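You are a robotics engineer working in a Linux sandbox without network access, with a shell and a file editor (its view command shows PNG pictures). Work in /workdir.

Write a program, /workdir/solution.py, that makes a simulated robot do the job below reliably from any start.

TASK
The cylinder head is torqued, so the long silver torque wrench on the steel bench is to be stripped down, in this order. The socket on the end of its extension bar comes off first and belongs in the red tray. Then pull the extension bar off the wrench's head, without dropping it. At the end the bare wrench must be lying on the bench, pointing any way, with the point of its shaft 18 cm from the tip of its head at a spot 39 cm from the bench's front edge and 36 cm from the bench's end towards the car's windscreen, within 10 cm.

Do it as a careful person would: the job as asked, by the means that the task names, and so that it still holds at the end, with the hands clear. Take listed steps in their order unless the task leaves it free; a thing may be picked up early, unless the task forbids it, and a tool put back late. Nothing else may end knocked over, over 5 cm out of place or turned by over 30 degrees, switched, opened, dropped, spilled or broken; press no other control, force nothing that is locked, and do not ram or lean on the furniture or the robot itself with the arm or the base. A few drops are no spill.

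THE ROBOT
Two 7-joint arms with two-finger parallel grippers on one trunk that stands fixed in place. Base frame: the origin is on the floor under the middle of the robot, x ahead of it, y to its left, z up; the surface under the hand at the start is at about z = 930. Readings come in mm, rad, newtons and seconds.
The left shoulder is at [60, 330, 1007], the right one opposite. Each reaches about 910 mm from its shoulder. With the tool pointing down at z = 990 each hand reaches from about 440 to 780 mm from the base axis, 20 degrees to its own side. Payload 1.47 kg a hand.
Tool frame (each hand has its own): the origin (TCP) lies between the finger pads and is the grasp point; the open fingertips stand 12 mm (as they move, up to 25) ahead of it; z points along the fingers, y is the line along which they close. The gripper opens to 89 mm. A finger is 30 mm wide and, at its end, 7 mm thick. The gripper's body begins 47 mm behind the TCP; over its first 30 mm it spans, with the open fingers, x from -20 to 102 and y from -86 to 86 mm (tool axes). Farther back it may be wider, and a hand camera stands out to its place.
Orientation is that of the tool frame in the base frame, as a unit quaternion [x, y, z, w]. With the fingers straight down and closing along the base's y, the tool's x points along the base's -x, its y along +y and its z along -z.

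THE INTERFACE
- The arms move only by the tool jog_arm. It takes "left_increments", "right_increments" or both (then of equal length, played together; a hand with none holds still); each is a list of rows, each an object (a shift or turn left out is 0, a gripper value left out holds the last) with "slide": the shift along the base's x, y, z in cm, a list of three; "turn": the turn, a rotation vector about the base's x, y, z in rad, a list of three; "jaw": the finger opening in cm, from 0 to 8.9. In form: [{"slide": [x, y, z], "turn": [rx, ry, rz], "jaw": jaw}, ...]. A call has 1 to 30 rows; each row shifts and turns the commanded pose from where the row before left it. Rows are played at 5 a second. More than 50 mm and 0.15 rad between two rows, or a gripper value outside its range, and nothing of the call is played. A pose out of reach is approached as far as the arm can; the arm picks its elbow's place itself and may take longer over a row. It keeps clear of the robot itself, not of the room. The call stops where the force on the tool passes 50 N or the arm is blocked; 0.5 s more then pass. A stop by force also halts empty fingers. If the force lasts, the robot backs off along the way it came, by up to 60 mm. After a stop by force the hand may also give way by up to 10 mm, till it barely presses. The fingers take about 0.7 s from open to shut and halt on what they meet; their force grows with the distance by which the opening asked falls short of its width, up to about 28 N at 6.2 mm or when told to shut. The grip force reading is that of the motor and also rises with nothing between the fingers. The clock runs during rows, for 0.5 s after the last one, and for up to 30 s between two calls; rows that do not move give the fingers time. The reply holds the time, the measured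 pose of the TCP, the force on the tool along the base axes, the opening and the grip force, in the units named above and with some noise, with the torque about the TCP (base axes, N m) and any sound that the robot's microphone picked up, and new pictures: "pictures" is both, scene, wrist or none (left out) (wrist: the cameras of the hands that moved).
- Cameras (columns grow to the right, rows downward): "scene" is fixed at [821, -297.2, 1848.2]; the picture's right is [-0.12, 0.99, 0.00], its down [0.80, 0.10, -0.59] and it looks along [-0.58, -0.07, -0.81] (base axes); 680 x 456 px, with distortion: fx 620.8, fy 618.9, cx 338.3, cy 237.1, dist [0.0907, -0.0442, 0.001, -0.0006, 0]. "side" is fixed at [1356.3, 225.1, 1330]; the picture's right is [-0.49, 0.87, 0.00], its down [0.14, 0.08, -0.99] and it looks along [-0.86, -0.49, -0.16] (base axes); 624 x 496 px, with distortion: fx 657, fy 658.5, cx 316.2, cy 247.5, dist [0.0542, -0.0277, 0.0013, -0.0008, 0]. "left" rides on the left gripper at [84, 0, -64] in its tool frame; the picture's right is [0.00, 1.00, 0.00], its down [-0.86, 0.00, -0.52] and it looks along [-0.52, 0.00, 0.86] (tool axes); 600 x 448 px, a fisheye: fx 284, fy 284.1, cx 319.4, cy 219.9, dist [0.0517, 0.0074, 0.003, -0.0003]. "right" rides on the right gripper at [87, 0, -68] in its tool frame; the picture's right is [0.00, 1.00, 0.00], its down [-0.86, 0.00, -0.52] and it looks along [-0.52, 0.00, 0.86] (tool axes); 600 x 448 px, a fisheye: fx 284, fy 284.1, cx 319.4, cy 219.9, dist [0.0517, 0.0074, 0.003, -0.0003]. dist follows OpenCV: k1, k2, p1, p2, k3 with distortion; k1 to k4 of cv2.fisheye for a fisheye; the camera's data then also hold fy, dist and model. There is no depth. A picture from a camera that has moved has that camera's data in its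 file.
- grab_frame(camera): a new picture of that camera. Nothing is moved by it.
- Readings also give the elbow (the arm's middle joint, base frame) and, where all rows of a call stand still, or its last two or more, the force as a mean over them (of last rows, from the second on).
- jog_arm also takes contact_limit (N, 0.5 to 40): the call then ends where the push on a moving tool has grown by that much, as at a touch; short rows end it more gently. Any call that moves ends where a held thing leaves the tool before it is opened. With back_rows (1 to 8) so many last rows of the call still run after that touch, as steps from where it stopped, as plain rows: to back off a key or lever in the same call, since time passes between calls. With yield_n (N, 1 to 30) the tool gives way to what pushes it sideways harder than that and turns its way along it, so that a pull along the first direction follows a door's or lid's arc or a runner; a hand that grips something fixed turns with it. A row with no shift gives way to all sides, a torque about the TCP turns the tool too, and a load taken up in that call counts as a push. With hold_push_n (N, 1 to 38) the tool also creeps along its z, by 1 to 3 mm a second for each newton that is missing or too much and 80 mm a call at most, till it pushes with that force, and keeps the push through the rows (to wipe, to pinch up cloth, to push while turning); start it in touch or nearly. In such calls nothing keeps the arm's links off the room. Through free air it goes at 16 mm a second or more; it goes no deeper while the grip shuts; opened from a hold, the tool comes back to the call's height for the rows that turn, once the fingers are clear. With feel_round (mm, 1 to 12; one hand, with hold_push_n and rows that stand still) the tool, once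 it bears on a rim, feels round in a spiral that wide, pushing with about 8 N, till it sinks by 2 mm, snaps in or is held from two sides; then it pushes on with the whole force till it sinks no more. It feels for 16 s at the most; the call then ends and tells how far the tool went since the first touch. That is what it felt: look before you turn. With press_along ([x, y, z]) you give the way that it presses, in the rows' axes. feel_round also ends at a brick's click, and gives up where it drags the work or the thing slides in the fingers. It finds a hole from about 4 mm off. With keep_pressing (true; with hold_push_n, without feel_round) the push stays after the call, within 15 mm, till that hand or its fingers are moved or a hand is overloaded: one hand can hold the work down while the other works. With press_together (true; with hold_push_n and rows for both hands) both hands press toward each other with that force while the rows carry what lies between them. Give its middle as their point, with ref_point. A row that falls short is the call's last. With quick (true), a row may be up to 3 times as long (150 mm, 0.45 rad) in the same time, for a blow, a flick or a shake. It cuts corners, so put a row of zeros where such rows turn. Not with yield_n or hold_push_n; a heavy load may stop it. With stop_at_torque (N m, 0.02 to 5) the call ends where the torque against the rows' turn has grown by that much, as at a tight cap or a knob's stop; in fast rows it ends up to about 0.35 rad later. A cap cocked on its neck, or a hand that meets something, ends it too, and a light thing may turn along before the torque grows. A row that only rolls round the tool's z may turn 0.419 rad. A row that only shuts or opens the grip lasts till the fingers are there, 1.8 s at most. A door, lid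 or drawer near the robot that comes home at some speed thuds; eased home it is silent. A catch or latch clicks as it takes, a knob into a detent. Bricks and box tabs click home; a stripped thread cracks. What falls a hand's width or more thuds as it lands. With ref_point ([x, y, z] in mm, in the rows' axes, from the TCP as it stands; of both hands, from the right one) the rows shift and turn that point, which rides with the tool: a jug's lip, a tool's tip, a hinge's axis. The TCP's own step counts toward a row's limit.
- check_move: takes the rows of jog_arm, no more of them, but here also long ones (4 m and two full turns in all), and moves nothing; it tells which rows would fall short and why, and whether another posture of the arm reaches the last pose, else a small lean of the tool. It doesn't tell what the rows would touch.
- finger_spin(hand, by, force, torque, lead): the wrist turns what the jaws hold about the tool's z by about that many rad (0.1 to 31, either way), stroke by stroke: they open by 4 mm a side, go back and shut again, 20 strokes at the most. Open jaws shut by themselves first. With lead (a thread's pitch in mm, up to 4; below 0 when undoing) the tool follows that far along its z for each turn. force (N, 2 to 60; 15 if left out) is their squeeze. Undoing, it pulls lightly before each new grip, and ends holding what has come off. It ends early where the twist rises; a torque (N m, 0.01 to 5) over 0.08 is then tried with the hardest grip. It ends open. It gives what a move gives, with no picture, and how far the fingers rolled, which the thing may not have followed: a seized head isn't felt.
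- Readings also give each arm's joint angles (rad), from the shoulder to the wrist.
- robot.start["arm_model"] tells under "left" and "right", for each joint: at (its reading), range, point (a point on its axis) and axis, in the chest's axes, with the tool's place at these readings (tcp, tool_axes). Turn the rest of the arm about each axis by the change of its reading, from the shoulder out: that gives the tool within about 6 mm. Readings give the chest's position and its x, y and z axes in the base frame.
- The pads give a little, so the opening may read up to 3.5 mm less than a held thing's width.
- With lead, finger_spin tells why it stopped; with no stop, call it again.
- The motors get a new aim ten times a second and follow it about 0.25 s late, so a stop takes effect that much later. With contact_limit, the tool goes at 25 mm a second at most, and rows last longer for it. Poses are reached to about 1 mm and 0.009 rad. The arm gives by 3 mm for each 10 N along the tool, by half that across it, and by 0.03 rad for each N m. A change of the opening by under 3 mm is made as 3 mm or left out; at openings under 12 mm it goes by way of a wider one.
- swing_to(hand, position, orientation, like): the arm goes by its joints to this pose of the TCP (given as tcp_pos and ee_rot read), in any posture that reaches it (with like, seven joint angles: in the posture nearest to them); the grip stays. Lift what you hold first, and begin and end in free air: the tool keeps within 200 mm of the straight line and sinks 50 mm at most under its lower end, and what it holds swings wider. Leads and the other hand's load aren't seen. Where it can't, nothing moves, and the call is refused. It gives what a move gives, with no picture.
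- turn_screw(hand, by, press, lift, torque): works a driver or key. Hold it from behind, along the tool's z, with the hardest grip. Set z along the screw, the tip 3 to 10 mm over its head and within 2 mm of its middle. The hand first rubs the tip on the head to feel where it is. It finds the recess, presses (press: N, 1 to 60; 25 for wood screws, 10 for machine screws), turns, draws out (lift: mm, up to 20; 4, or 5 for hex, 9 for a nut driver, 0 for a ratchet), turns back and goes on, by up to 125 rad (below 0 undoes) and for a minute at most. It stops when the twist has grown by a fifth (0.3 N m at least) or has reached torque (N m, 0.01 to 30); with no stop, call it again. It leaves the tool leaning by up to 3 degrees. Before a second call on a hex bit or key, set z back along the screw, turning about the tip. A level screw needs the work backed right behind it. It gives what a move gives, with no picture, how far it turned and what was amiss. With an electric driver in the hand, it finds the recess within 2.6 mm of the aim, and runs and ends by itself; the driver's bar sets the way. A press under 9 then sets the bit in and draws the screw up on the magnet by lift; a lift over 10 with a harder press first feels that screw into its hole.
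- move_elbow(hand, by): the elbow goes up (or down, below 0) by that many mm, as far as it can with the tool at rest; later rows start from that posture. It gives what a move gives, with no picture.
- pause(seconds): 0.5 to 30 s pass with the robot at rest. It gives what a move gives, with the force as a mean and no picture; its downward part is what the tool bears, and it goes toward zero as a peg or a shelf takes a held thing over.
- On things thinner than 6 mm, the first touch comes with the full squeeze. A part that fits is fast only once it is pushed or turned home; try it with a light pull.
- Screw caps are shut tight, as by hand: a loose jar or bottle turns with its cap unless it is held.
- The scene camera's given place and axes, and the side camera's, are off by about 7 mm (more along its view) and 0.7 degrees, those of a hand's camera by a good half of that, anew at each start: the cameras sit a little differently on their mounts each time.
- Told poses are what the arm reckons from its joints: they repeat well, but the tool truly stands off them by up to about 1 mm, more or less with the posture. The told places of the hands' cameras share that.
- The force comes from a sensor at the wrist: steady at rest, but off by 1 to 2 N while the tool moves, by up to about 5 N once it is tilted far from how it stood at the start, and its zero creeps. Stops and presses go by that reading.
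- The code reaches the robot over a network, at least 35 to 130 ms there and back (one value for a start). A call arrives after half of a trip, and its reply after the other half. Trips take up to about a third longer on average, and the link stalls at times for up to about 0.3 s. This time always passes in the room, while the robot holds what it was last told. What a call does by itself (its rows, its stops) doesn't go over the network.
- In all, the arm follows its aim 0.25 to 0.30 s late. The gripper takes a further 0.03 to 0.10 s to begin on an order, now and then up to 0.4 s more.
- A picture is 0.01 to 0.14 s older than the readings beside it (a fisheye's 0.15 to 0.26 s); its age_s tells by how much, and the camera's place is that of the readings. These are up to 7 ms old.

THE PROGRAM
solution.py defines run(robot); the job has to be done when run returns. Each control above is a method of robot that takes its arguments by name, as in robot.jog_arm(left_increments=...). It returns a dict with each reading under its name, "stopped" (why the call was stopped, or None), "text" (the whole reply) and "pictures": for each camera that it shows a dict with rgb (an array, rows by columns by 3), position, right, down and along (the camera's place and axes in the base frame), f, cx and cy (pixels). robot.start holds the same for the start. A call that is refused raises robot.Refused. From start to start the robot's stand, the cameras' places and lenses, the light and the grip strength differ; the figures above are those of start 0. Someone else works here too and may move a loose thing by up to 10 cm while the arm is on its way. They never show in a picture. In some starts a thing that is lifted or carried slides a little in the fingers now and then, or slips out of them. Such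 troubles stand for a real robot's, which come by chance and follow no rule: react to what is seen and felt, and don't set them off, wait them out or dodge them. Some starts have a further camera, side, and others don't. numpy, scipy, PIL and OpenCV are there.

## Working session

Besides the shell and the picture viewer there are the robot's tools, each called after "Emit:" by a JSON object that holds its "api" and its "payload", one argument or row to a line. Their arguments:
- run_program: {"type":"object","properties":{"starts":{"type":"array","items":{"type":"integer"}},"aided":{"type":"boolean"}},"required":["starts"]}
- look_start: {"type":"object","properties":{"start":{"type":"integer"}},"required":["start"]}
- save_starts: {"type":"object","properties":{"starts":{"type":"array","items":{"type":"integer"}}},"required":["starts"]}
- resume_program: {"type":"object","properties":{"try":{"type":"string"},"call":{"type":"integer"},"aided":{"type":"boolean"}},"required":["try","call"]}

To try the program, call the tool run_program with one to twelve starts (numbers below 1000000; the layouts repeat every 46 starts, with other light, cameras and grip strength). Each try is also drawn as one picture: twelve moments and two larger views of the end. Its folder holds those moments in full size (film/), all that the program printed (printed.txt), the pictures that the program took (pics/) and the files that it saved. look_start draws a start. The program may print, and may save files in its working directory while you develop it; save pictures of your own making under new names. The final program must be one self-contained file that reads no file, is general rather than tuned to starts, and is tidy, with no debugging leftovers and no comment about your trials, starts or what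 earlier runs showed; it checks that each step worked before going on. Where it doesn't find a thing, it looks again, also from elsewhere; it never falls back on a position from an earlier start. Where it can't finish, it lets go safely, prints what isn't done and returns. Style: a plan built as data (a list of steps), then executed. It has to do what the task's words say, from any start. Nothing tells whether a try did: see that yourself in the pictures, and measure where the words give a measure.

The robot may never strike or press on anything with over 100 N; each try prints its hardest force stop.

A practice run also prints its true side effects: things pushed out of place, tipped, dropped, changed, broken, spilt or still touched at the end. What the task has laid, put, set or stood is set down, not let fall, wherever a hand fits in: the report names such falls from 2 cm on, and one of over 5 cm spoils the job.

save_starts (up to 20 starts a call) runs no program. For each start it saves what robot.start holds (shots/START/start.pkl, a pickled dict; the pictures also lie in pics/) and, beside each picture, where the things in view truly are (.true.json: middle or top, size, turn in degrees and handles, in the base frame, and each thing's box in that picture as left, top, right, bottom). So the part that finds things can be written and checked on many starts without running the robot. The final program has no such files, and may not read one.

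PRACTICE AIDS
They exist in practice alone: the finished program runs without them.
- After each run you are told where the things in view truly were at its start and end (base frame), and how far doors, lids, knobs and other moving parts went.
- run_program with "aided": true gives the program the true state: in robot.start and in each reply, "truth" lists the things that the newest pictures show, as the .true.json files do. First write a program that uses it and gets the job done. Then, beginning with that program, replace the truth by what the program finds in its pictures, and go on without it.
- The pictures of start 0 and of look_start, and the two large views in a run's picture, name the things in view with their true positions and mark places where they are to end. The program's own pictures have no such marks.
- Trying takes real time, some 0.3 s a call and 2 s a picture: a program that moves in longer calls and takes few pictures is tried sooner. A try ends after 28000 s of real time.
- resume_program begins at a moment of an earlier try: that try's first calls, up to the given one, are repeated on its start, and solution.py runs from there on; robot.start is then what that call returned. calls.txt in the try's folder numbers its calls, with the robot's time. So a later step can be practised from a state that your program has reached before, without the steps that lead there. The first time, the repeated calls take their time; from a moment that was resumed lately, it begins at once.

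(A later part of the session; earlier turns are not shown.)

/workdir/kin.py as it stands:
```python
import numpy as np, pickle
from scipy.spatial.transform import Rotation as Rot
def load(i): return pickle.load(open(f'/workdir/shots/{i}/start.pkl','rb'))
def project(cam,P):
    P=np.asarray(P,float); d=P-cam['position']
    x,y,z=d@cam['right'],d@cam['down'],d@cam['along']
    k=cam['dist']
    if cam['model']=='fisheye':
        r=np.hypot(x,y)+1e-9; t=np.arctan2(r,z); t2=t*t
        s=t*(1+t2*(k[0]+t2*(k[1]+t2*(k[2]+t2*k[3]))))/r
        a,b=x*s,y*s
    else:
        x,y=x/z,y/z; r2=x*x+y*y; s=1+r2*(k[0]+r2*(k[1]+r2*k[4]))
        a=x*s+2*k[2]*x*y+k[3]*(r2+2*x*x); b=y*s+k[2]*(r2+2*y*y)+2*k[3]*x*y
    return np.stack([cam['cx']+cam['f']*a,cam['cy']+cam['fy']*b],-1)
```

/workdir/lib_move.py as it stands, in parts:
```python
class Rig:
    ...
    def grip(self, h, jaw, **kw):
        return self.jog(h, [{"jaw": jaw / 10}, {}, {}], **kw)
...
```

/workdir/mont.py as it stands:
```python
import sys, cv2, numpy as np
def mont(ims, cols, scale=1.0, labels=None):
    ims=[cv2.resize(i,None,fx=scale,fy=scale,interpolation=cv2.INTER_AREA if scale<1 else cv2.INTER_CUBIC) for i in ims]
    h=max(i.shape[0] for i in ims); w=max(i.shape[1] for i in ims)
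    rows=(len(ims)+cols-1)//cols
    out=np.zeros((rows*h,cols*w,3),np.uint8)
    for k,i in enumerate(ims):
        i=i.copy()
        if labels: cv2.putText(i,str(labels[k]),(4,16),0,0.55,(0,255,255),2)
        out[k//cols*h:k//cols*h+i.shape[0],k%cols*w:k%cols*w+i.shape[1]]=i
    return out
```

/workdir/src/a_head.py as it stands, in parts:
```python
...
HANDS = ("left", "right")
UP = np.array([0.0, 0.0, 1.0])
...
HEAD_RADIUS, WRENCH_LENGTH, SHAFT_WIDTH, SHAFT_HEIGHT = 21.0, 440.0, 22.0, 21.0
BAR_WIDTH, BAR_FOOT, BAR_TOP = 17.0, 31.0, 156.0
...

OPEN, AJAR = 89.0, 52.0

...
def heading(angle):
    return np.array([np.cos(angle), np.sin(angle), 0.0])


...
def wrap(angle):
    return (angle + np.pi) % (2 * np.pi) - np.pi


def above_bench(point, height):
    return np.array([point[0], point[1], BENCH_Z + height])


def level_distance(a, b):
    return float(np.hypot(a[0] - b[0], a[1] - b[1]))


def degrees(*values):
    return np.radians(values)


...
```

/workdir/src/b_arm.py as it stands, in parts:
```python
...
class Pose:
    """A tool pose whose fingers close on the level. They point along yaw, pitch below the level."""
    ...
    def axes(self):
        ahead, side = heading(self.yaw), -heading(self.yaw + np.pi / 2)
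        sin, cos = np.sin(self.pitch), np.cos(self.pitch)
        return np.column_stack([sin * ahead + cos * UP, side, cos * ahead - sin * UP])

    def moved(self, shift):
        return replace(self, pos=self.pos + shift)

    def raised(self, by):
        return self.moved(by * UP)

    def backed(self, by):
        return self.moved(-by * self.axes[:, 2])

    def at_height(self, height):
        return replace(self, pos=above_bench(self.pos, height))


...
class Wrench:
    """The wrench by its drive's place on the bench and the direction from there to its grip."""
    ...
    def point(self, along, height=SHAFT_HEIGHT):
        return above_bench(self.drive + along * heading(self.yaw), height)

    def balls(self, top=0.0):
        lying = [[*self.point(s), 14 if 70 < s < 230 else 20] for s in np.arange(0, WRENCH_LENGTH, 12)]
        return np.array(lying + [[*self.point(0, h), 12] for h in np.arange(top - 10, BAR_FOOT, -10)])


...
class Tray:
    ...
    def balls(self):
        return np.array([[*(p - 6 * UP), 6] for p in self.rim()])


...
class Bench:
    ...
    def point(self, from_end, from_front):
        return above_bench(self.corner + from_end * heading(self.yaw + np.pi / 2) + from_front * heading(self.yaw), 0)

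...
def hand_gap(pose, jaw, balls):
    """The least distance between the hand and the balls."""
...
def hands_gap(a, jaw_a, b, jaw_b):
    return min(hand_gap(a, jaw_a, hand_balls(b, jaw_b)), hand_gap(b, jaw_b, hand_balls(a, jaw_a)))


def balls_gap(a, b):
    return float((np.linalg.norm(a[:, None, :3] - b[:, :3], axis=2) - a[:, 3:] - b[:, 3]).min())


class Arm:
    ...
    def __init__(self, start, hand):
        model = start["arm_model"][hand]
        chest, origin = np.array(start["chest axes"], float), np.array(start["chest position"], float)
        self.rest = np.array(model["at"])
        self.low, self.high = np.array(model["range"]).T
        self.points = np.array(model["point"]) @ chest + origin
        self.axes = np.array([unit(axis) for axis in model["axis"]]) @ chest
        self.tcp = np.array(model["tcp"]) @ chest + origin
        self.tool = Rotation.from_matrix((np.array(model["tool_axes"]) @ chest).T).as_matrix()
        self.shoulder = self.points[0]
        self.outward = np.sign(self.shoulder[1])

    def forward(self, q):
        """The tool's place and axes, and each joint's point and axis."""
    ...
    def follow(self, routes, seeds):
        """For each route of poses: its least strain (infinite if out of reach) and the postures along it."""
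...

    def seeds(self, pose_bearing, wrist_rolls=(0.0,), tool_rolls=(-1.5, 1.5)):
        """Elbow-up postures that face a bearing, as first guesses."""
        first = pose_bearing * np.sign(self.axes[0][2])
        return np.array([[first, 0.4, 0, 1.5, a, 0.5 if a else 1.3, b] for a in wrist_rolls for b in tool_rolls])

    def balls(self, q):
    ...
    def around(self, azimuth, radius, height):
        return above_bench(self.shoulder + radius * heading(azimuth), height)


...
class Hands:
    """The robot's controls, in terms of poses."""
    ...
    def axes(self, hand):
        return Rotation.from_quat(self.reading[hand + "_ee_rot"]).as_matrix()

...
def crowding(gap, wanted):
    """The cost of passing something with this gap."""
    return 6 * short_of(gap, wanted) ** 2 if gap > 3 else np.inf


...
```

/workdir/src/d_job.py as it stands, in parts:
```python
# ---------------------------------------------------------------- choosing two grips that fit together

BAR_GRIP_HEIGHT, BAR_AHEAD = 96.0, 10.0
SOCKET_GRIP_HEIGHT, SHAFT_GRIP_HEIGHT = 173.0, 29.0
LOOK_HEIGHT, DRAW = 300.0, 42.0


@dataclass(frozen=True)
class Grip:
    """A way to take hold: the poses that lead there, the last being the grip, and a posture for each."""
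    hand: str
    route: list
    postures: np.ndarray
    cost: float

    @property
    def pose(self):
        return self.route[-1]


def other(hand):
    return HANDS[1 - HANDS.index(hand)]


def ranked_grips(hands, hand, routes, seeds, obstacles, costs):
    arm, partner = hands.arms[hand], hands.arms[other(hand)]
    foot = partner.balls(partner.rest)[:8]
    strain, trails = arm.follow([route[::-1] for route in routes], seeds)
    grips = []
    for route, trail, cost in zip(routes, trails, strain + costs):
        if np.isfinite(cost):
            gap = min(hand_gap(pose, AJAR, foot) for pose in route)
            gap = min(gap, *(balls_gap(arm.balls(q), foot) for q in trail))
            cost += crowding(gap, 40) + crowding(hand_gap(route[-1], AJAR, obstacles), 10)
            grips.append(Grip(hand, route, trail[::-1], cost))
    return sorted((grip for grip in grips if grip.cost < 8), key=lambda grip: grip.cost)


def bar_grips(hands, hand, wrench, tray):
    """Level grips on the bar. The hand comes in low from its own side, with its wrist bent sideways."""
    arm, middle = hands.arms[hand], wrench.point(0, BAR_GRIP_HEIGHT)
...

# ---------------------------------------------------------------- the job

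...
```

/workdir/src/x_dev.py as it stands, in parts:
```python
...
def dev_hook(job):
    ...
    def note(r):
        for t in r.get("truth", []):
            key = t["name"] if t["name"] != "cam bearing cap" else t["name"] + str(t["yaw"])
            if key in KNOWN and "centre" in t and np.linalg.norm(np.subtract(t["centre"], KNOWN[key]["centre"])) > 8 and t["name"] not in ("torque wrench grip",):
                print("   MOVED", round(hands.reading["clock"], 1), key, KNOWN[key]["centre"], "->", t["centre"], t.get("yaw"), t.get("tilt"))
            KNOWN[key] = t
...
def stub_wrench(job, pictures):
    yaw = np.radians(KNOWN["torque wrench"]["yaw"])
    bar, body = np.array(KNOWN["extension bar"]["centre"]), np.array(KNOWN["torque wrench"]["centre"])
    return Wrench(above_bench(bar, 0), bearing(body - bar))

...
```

View /workdir/runs/006_start1/film.png

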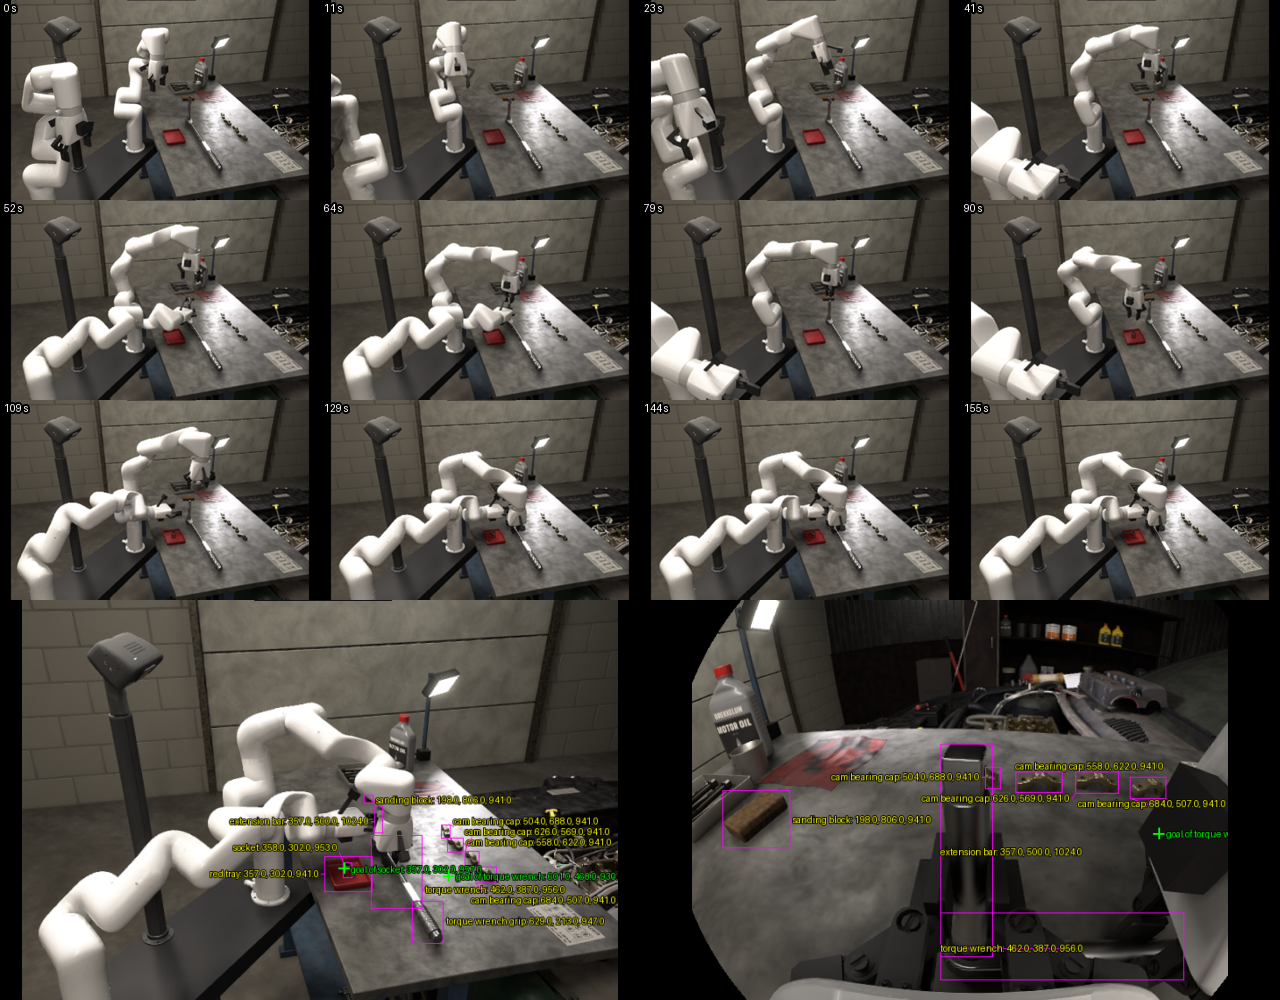

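```bash
cd /workdir
ls runs/006_start1 | tr '\n' ' '; python3 - <<'E'
from kin import *
from mont import *
import glob
L=[pickle.load(open(f,'rb')) for f in sorted(glob.glob('runs/006_start1/log*.pkl'))]
cv2.imwrite('m.png',mont([l['pic']['rgb'][:,:,::-1] for l in L],4,0.7,[f"{i} {l['hand']}" for i,l in enumerate(L)]))
def ortho(l,z,sc=3.5,s=(-40,470),t=(-45,45)):
    T=l['truth']; d=np.array(T['extension bar']['centre']); b=np.array(T['torque wrench']['centre']); u=(b-d)*[1,1,0]; u/=np.linalg.norm(u); v=np.cross([0,0,1],u)
    S,Tt=np.meshgrid(np.arange(*s,1/sc),np.arange(*t,1/sc))
    P=d*[1,1,0]+S[...,None]*u-Tt[...,None]*v+[0,0,z]
    uv=project(l['pic'],P).astype(np.float32)
    im=cv2.remap(l['pic']['rgb'][:,:,::-1],uv[...,0],uv[...,1],cv2.INTER_CUBIC)
    im=np.clip(im*1.4,0,255).astype(np.uint8)
    for k in range(0,470,20):
        x=int((k-s[0])*sc); cv2.line(im,(x,0),(x,12),(0,255,255),1); cv2.putText(im,str(k),(x-10,26),0,0.4,(0,255,255),1)
    for k in (-20,0,20): cv2.line(im,(0,int((k-t[0])*sc)),(25,int((k-t[0])*sc)),(0,255,255),1)
    return im
cv2.imwrite('m2.png',np.vstack([ortho(L[6],955),ortho(L[7],961),ortho(L[14],961)]))
E
```

```text
calls.txt film film.png log00.pkl log01.pkl log02.pkl log03.pkl log04.pkl log05.pkl log06.pkl log07.pkl log08.pkl log09.pkl log10.pkl log11.pkl log12.pkl log13.pkl log14.pkl log15.pkl log16.pkl log17.pkl pics printed.txt solution.py 
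```

View /workdir/m.png

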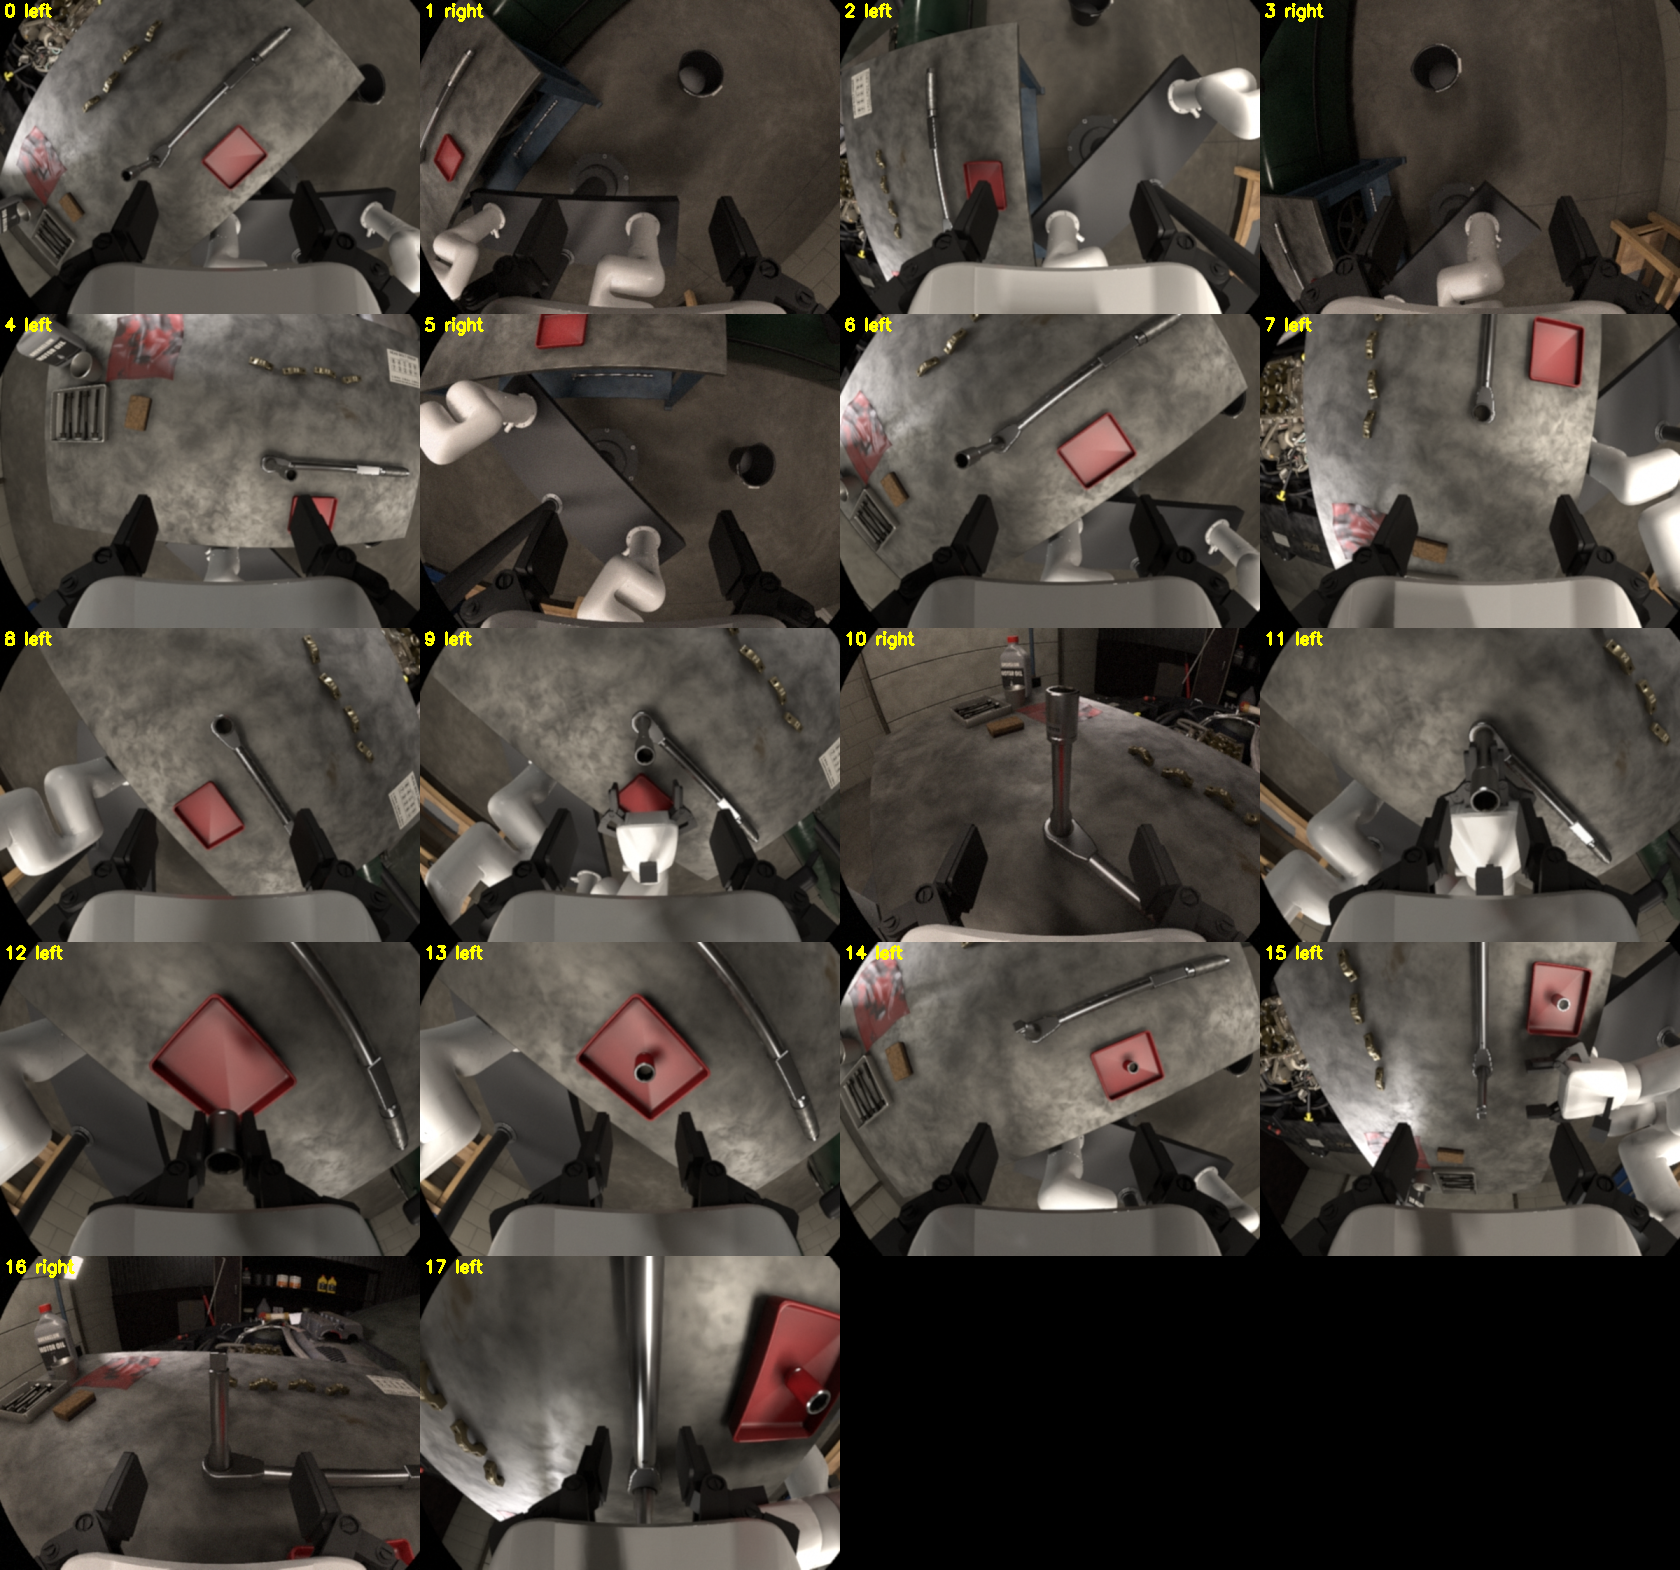

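View /workdir/m2.png

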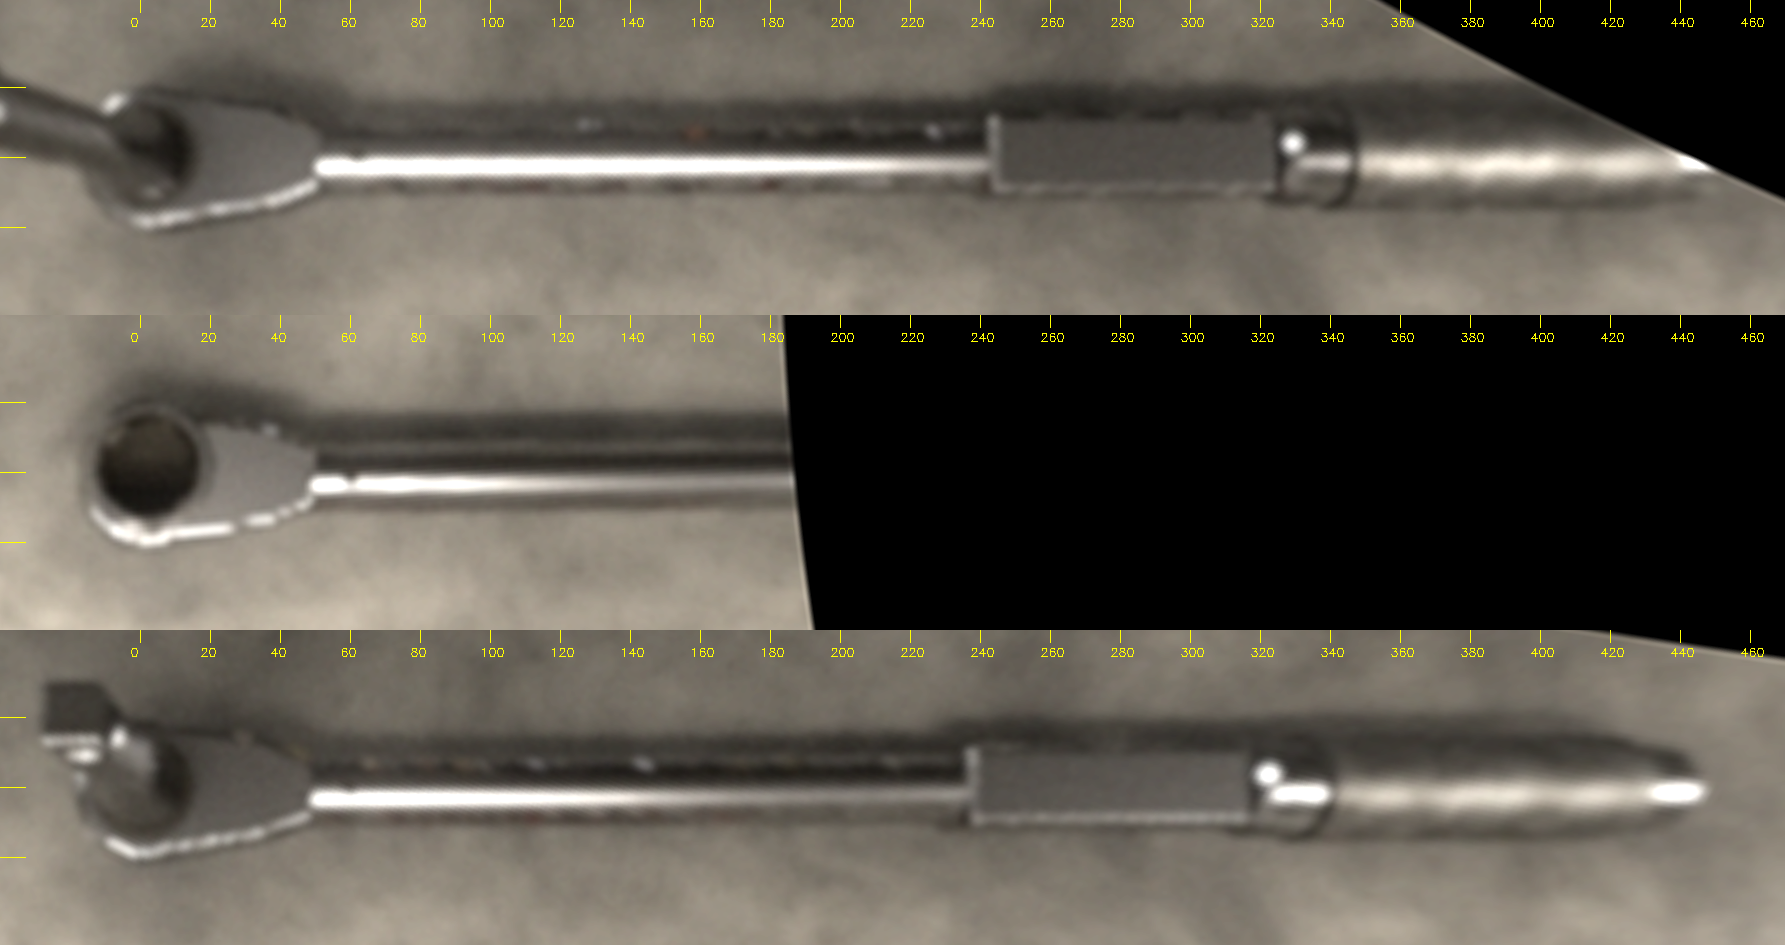

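```bash
cd /workdir
python3 - <<'E'
s=open('src/d_job.py').read()
a=s.index('# ---------------------------------------------------------------- the job')
head='''# ---------------------------------------------------------------- choosing two grips that fit together

SOCKET_GRIP_HEIGHT, SHAFT_GRIP_HEIGHT = 173.0, 29.0
BAR_HOLD_HEIGHT, BAR_PULL_HEIGHT, BAR_AHEAD = 96.0, 118.0, 10.0
LOOK_HEIGHT, DRAW = 300.0, 42.0


@dataclass(frozen=True)
class Grip:
    """A way to take hold: poses from free air to the grip itself, and a posture for each."""
    hand: str
    route: list
    postures: np.ndarray
    cost: float

    @property
    def pose(self):
        return self.route[-1]


def other(hand):
    return HANDS[1 - HANDS.index(hand)]


def ranked_grips(hands, hand, routes, jaw, obstacles, costs=0.0):
    """The routes that this hand can follow, easiest first."""
    arm, partner = hands.arms[hand], hands.arms[other(hand)]
    feet = np.vstack([partner.foot, arm.foot])
    strain, trails = arm.follow([route[::-1] for route in routes], arm.seeds(routes[0][-1].pos))
    grips = []
    for route, trail, cost in zip(routes, trails, strain + costs):
        if cost < 8:
            gap = min(min(hand_gap(pose, AJAR, feet), balls_gap(arm.balls(q), partner.foot))
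                      for pose, q in zip(route, trail[::-1]))
            cost += crowding(gap, 40) + crowding(hand_gap(route[-1], jaw, obstacles), 10)
            grips.append(Grip(hand, route, trail[::-1], cost))
    return sorted((grip for grip in grips if grip.cost < 8), key=lambda grip: grip.cost)


def from_own_side(arm, ready, grip):
    """A route that comes in low from the arm's own side, under the other arm."""
    azimuth, aside = arm.azimuth(ready.pos), 0.25 * arm.outward
    gate = replace(grip, pos=arm.around(azimuth, min(level_distance(ready.pos, arm.shoulder), 580), 170))
    return [Pose(arm.around(aside, 540, 320), aside + grip.yaw - azimuth, grip.pitch), gate, ready, grip]


def from_above(grip):
    return [grip.at_height(LOOK_HEIGHT), grip.raised(DRAW), grip]


def bar_holds(hands, hand, wrench, tray):
    """Nearly level grips on the bar, under the socket."""
    arm, middle = hands.arms[hand], wrench.point(0, BAR_HOLD_HEIGHT)
    yaws = arm.azimuth(middle) + degrees(-60, -52, -44, -36, -28, -22, -17, 17, 22, 28, 36, 44, 52, 60)
    poses = [Pose(middle - BAR_AHEAD * heading(yaw), yaw, pitch) for yaw in yaws for pitch in degrees(4, 9)]
    routes = [from_own_side(arm, pose.backed(75).raised(10), pose) for pose in poses]
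    return ranked_grips(hands, hand, routes, AJAR, np.vstack([tray.balls(), wrench.balls()]))


def socket_pulls(hands, hand, wrench, tray):
    """Grips on the socket from above, leaning as far as the reach needs."""
    top = wrench.point(0, SOCKET_GRIP_HEIGHT)
    poses = [Pose(top, hands.arms[hand].azimuth(top) + skew, pitch)
             for skew in np.radians(np.arange(-135, 136, 15)) for pitch in degrees(50, 58, 66, 78, 90, 102)]
    leans = np.array([(pose.pitch - np.pi / 2) ** 2 for pose in poses])
    return ranked_grips(hands, hand, [from_above(pose) for pose in poses], AJAR, tray.balls(), 0.5 * leans)


def head_presses(hands, hand, wrench, tray):
    """Poses in which the shut fingertips rest on the flat of the head, behind the drive."""
    arm, flat = hands.arms[hand], wrench.point(PRESS_AT, BAR_FOOT)
    poses = [Pose(flat, arm.azimuth(flat) + skew, pitch)
             for skew in np.radians(np.arange(-60, 61, 10)) for pitch in degrees(26, 31, 37, 44, 52)]
    poses = [pose.moved(-pose.axes @ FINGERTIP) for pose in poses]
    routes = [from_own_side(arm, pose.moved(35 * UP - 70 * heading(pose.yaw)), pose) for pose in poses]
    bar = wrench.bar_balls(BAR_TOP + DRAW)
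    costs = np.array([crowding(hand_gap(pose, 0, bar), 14) for pose in poses])
    return ranked_grips(hands, hand, routes, 0, tray.balls(), costs)


def bar_pulls(hands, hand, wrench, tray):
    """Slanting grips on the bar, from which a quarter turn of the hand lays it flat."""
    middle = wrench.point(0, BAR_PULL_HEIGHT)
    poses = [Pose(middle, hands.arms[hand].azimuth(middle) + skew, pitch).backed(BAR_AHEAD)
             for skew in np.radians(np.arange(-130, 131, 10)) for pitch in degrees(5, 13, 21)]
    return ranked_grips(hands, hand, [from_above(pose) for pose in poses], AJAR, np.vstack([tray.balls(), wrench.balls()]))


def grips_gap(hands, steady, steady_jaw, pull):
    """The least room between the two hands and arms, as one steadies and the other grips."""
    steady_arm, pull_arm = (hands.arms[grip.hand].balls(grip.postures[-1]) for grip in (steady, pull))
    return min(*(hands_gap(steady.pose, steady_jaw, pose, AJAR) for pose in pull.route[-2:]),
               balls_gap(steady_arm, pull_arm), hand_gap(steady.pose, AJAR, pull_arm), hand_gap(pull.pose, AJAR, steady_arm))


def best_pair(hands, steadies, steady_jaw, pulls):
    """The cheapest steadying grip and pulling grip that leave each other room, after their cost."""
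    best = (np.inf, None, None)
    for steady in steadies[:16]:
        for pull in pulls[:60]:
            if steady.cost + pull.cost >= best[0]:
                break
            cost = steady.cost + pull.cost + crowding(grips_gap(hands, steady, steady_jaw, pull), 22)
            if cost < best[0]:
                best = (cost, steady, pull)
    return best


def plan_pull(hands, wrench, tray, socket_on):
    """An arm lifts little at full stretch, so the nearer hand pulls and the farther one bears down."""
    puller = min(HANDS, key=lambda hand: level_distance(hands.arms[hand].shoulder, wrench.drive))
    steadies, jaw, pulls = (bar_holds, BAR_WIDTH, socket_pulls) if socket_on else (head_presses, 0, bar_pulls)
    return best_pair(hands, steadies(hands, other(puller), wrench, tray), jaw, pulls(hands, puller, wrench, tray))


'''
open('src/d_job.py','w').write(head+s[a:])
s=open('src/b_arm.py').read()
s=s.replace('''        lying = [[*self.point(s), 14 if 70 < s < 230 else 20] for s in np.arange(0, WRENCH_LENGTH, 12)]
        return np.array(lying + [[*self.point(0, h), 12] for h in np.arange(top - 10, BAR_FOOT, -10)])
''','''        lying = [[*self.point(s), 12 if 50 < s < 235 else 17] for s in np.arange(0, WRENCH_LENGTH, 12)]
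        return np.vstack([lying, self.bar_balls(top)])

    def bar_balls(self, top):
        return np.array([[*self.point(0, h), 11] for h in np.arange(top - 10, BAR_FOOT, -10)]).reshape(-1, 4)
''')
s=s.replace('''        self.outward = np.sign(self.shoulder[1])
''','''        self.outward = np.sign(self.shoulder[1])
        self.foot = self.balls(self.rest)[:8]
''')
s=s.replace('''    def seeds(self, pose_bearing, wrist_rolls=(0.0,), tool_rolls=(-1.5, 1.5)):
        """Elbow-up postures that face a bearing, as first guesses."""
        first = pose_bearing * np.sign(self.axes[0][2])
        return np.array([[first, 0.4, 0, 1.5, a, 0.5 if a else 1.3, b] for a in wrist_rolls for b in tool_rolls])
''','''    def seeds(self, point):
        """Elbow-up postures that face a point, with the wrist bent down or to either side, as first guesses."""
        first = self.azimuth(point) * np.sign(self.axes[0][2])
        wrists = [(0, 1.3, -1.5), (0, 1.3, 1.5), (-1, 0.7, 1), (1, 0.7, -1), (-2, 0.7, 2), (2, 0.7, -2)]
        return np.array([[first, 0.4, 0, 1.5, *wrist] for wrist in wrists])
''')
open('src/b_arm.py','w').write(s)
s=open('src/a_head.py').read()
s=s.replace("OPEN, AJAR = 89.0, 52.0","PRESS_AT = 36.0\n\nOPEN, AJAR = 89.0, 46.0\nFINGERTIP = np.array([-15.0, 0.0, 25.0])")
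open('src/a_head.py','w').write(s)
E
cat src/a_head.py src/b_arm.py src/d_job.py src/x_dev.py > solution.py
cat > t_plan.py <<'E'
from solution import *
from kin import load
import time, types
np.set_printoptions(precision=2,suppress=True,linewidth=170)
def show(hands,w,r,on):
    cost,st,pu=r
    if st is None: print('   none'); return
    f=lambda g:(g.hand,np.degrees([wrap(g.pose.yaw-hands.arms[g.hand].azimuth(w.drive)),g.pose.pitch,g.pose.yaw]).round(),round(g.cost,2),g.postures[-1])
    print('  ',round(cost,2),*f(st),'|',*f(pu),'gap',round(grips_gap(hands,st,BAR_WIDTH if on else 0,pu)))
CASES=[(0,(425,-427),-135,(230,-428)),(1,(356,496),-45,(357,302)),(2,(602,49),-90,(465,-90))]
if __name__=='__main__':
  for i,bar,yaw,tr in CASES:
    hands=Hands(types.SimpleNamespace(start=load(i)))
    w=Wrench(above_bench(bar,0),np.radians(yaw)); tray=Tray(above_bench(tr,0),np.radians(yaw))
    for on in (True,False):
        t=time.time(); r=plan_pull(hands,w,tray,on); print(i,on,round(time.time()-t,1)); show(hands,w,r,on)
E
python3 t_plan.py
```

```text
0 True 0.3
   0.07 left [-28.   4. -92.] 0.07 [ 0.85  0.84  0.28  1.18  1.92  0.58 -2.27] | right [-75.  90. -90.] 0.0 [-0.26 -0.33  0.    1.99  0.    1.49  1.31] gap 33
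0 False 1.8
   5.24 left [  8.  26. -57.] 0.72 [ 1.02  0.88  0.16  1.12 -1.48  0.18  1.43] | right [-130.   21. -145.] 0.12 [ 0.21  0.45 -0.11  1.49 -0.59  2.25  2.5 ] gap 3
1 True 0.4
   0.26 right [22.  9. 92.] 0.26 [ 1.23  0.97 -0.11  0.92  1.95  0.49 -1.97] | left [60. 90. 89.] 0.0 [-0.52 -0.46  0.01  2.09  0.    1.51  1.04] gap 23
1 False 0.3
   0.31 right [-2. 31. 68.] 0.29 [ 1.44  0.95 -0.34  1.1   0.88  0.13 -0.62] | left [-100.    5.  -71.] 0.01 [-1.08  0.19 -0.09  2.06  0.92  2.12 -2.48] gap 23
2 True 1.2
   0.98 right [28.  4. 63.] 0.16 [ 0.33  0.24  0.1   2.07  2.22  0.88 -2.53] | left [-60.  50. -87.] 0.24 [ 0.23  0.25  0.04  1.52  0.7   1.22 -1.46] gap 15
2 False 0.4
   0.17 right [57. 26. 92.] 0.17 [ 0.08  0.44  0.19  1.73  1.21  1.11 -2.04] | left [-50.  21. -77.] 0.0 [ 0.14  0.17  0.04  1.96  1.43  1.05 -2.02] gap 31
```

```bash
cd /workdir && ls && cat src/a_head.py
```

```text
exp1.py
kin.py
lib_arm.py
lib_geo.py
lib_move.py
m.png
m2.png
m_right.png
m_scene.png
m_w.png
m_z.png
mont.py
pics
runs
shots
solution.py
src
start0
summ.py
t_lib.py
t_plan.py
"""Strip the torque wrench: socket into the red tray, extension bar off, bare wrench to its spot.

Lengths are in mm, angles in rad, forces in N, all in the base frame.
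"""
from dataclasses import dataclass, field, replace
from typing import Callable

import cv2
import numpy as np
from scipy import ndimage, optimize
from scipy.spatial.transform import Rotation

HANDS = ("left", "right")
UP = np.array([0.0, 0.0, 1.0])
BENCH_Z = 930.0

# The wrench's spot: the shaft's point 180 from the tip goes 390 from the front edge, 360 from the end.
MARK_FROM_TIP, SPOT_FROM_FRONT, SPOT_FROM_END = 180.0, 390.0, 360.0

# The parts' sizes. Heights are above the bench, lengths run from the drive towards the grip.
HEAD_RADIUS, WRENCH_LENGTH, SHAFT_WIDTH, SHAFT_HEIGHT = 21.0, 440.0, 22.0, 21.0
BAR_WIDTH, BAR_FOOT, BAR_TOP = 17.0, 31.0, 156.0
SOCKET_WIDTH, SOCKET_LENGTH, SOCKET_TOP = 23.0, 38.0, 180.0
TRAY_SIZE, TRAY_RIM, TRAY_FLOOR = (130.0, 105.0), 22.0, 4.0
MARK = MARK_FROM_TIP - HEAD_RADIUS

PRESS_AT = 36.0

OPEN, AJAR = 89.0, 46.0
FINGERTIP = np.array([-15.0, 0.0, 25.0])


class Trouble(Exception):
    """A step did not come out as it should."""


def unit(v):
    return np.asarray(v, float) / np.linalg.norm(v)


def heading(angle):
    return np.array([np.cos(angle), np.sin(angle), 0.0])


def bearing(v):
    return float(np.arctan2(v[1], v[0]))


def wrap(angle):
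    return (angle + np.pi) % (2 * np.pi) - np.pi


def above_bench(point, height):
    return np.array([point[0], point[1], BENCH_Z + height])


def level_distance(a, b):
    return float(np.hypot(a[0] - b[0], a[1] - b[1]))


def degrees(*values):
    return np.radians(values)


def short_of(value, wanted):
    """How far a value stays under what is wanted, as a share of it."""
    return np.maximum(wanted - value, 0.0) / wanted
```

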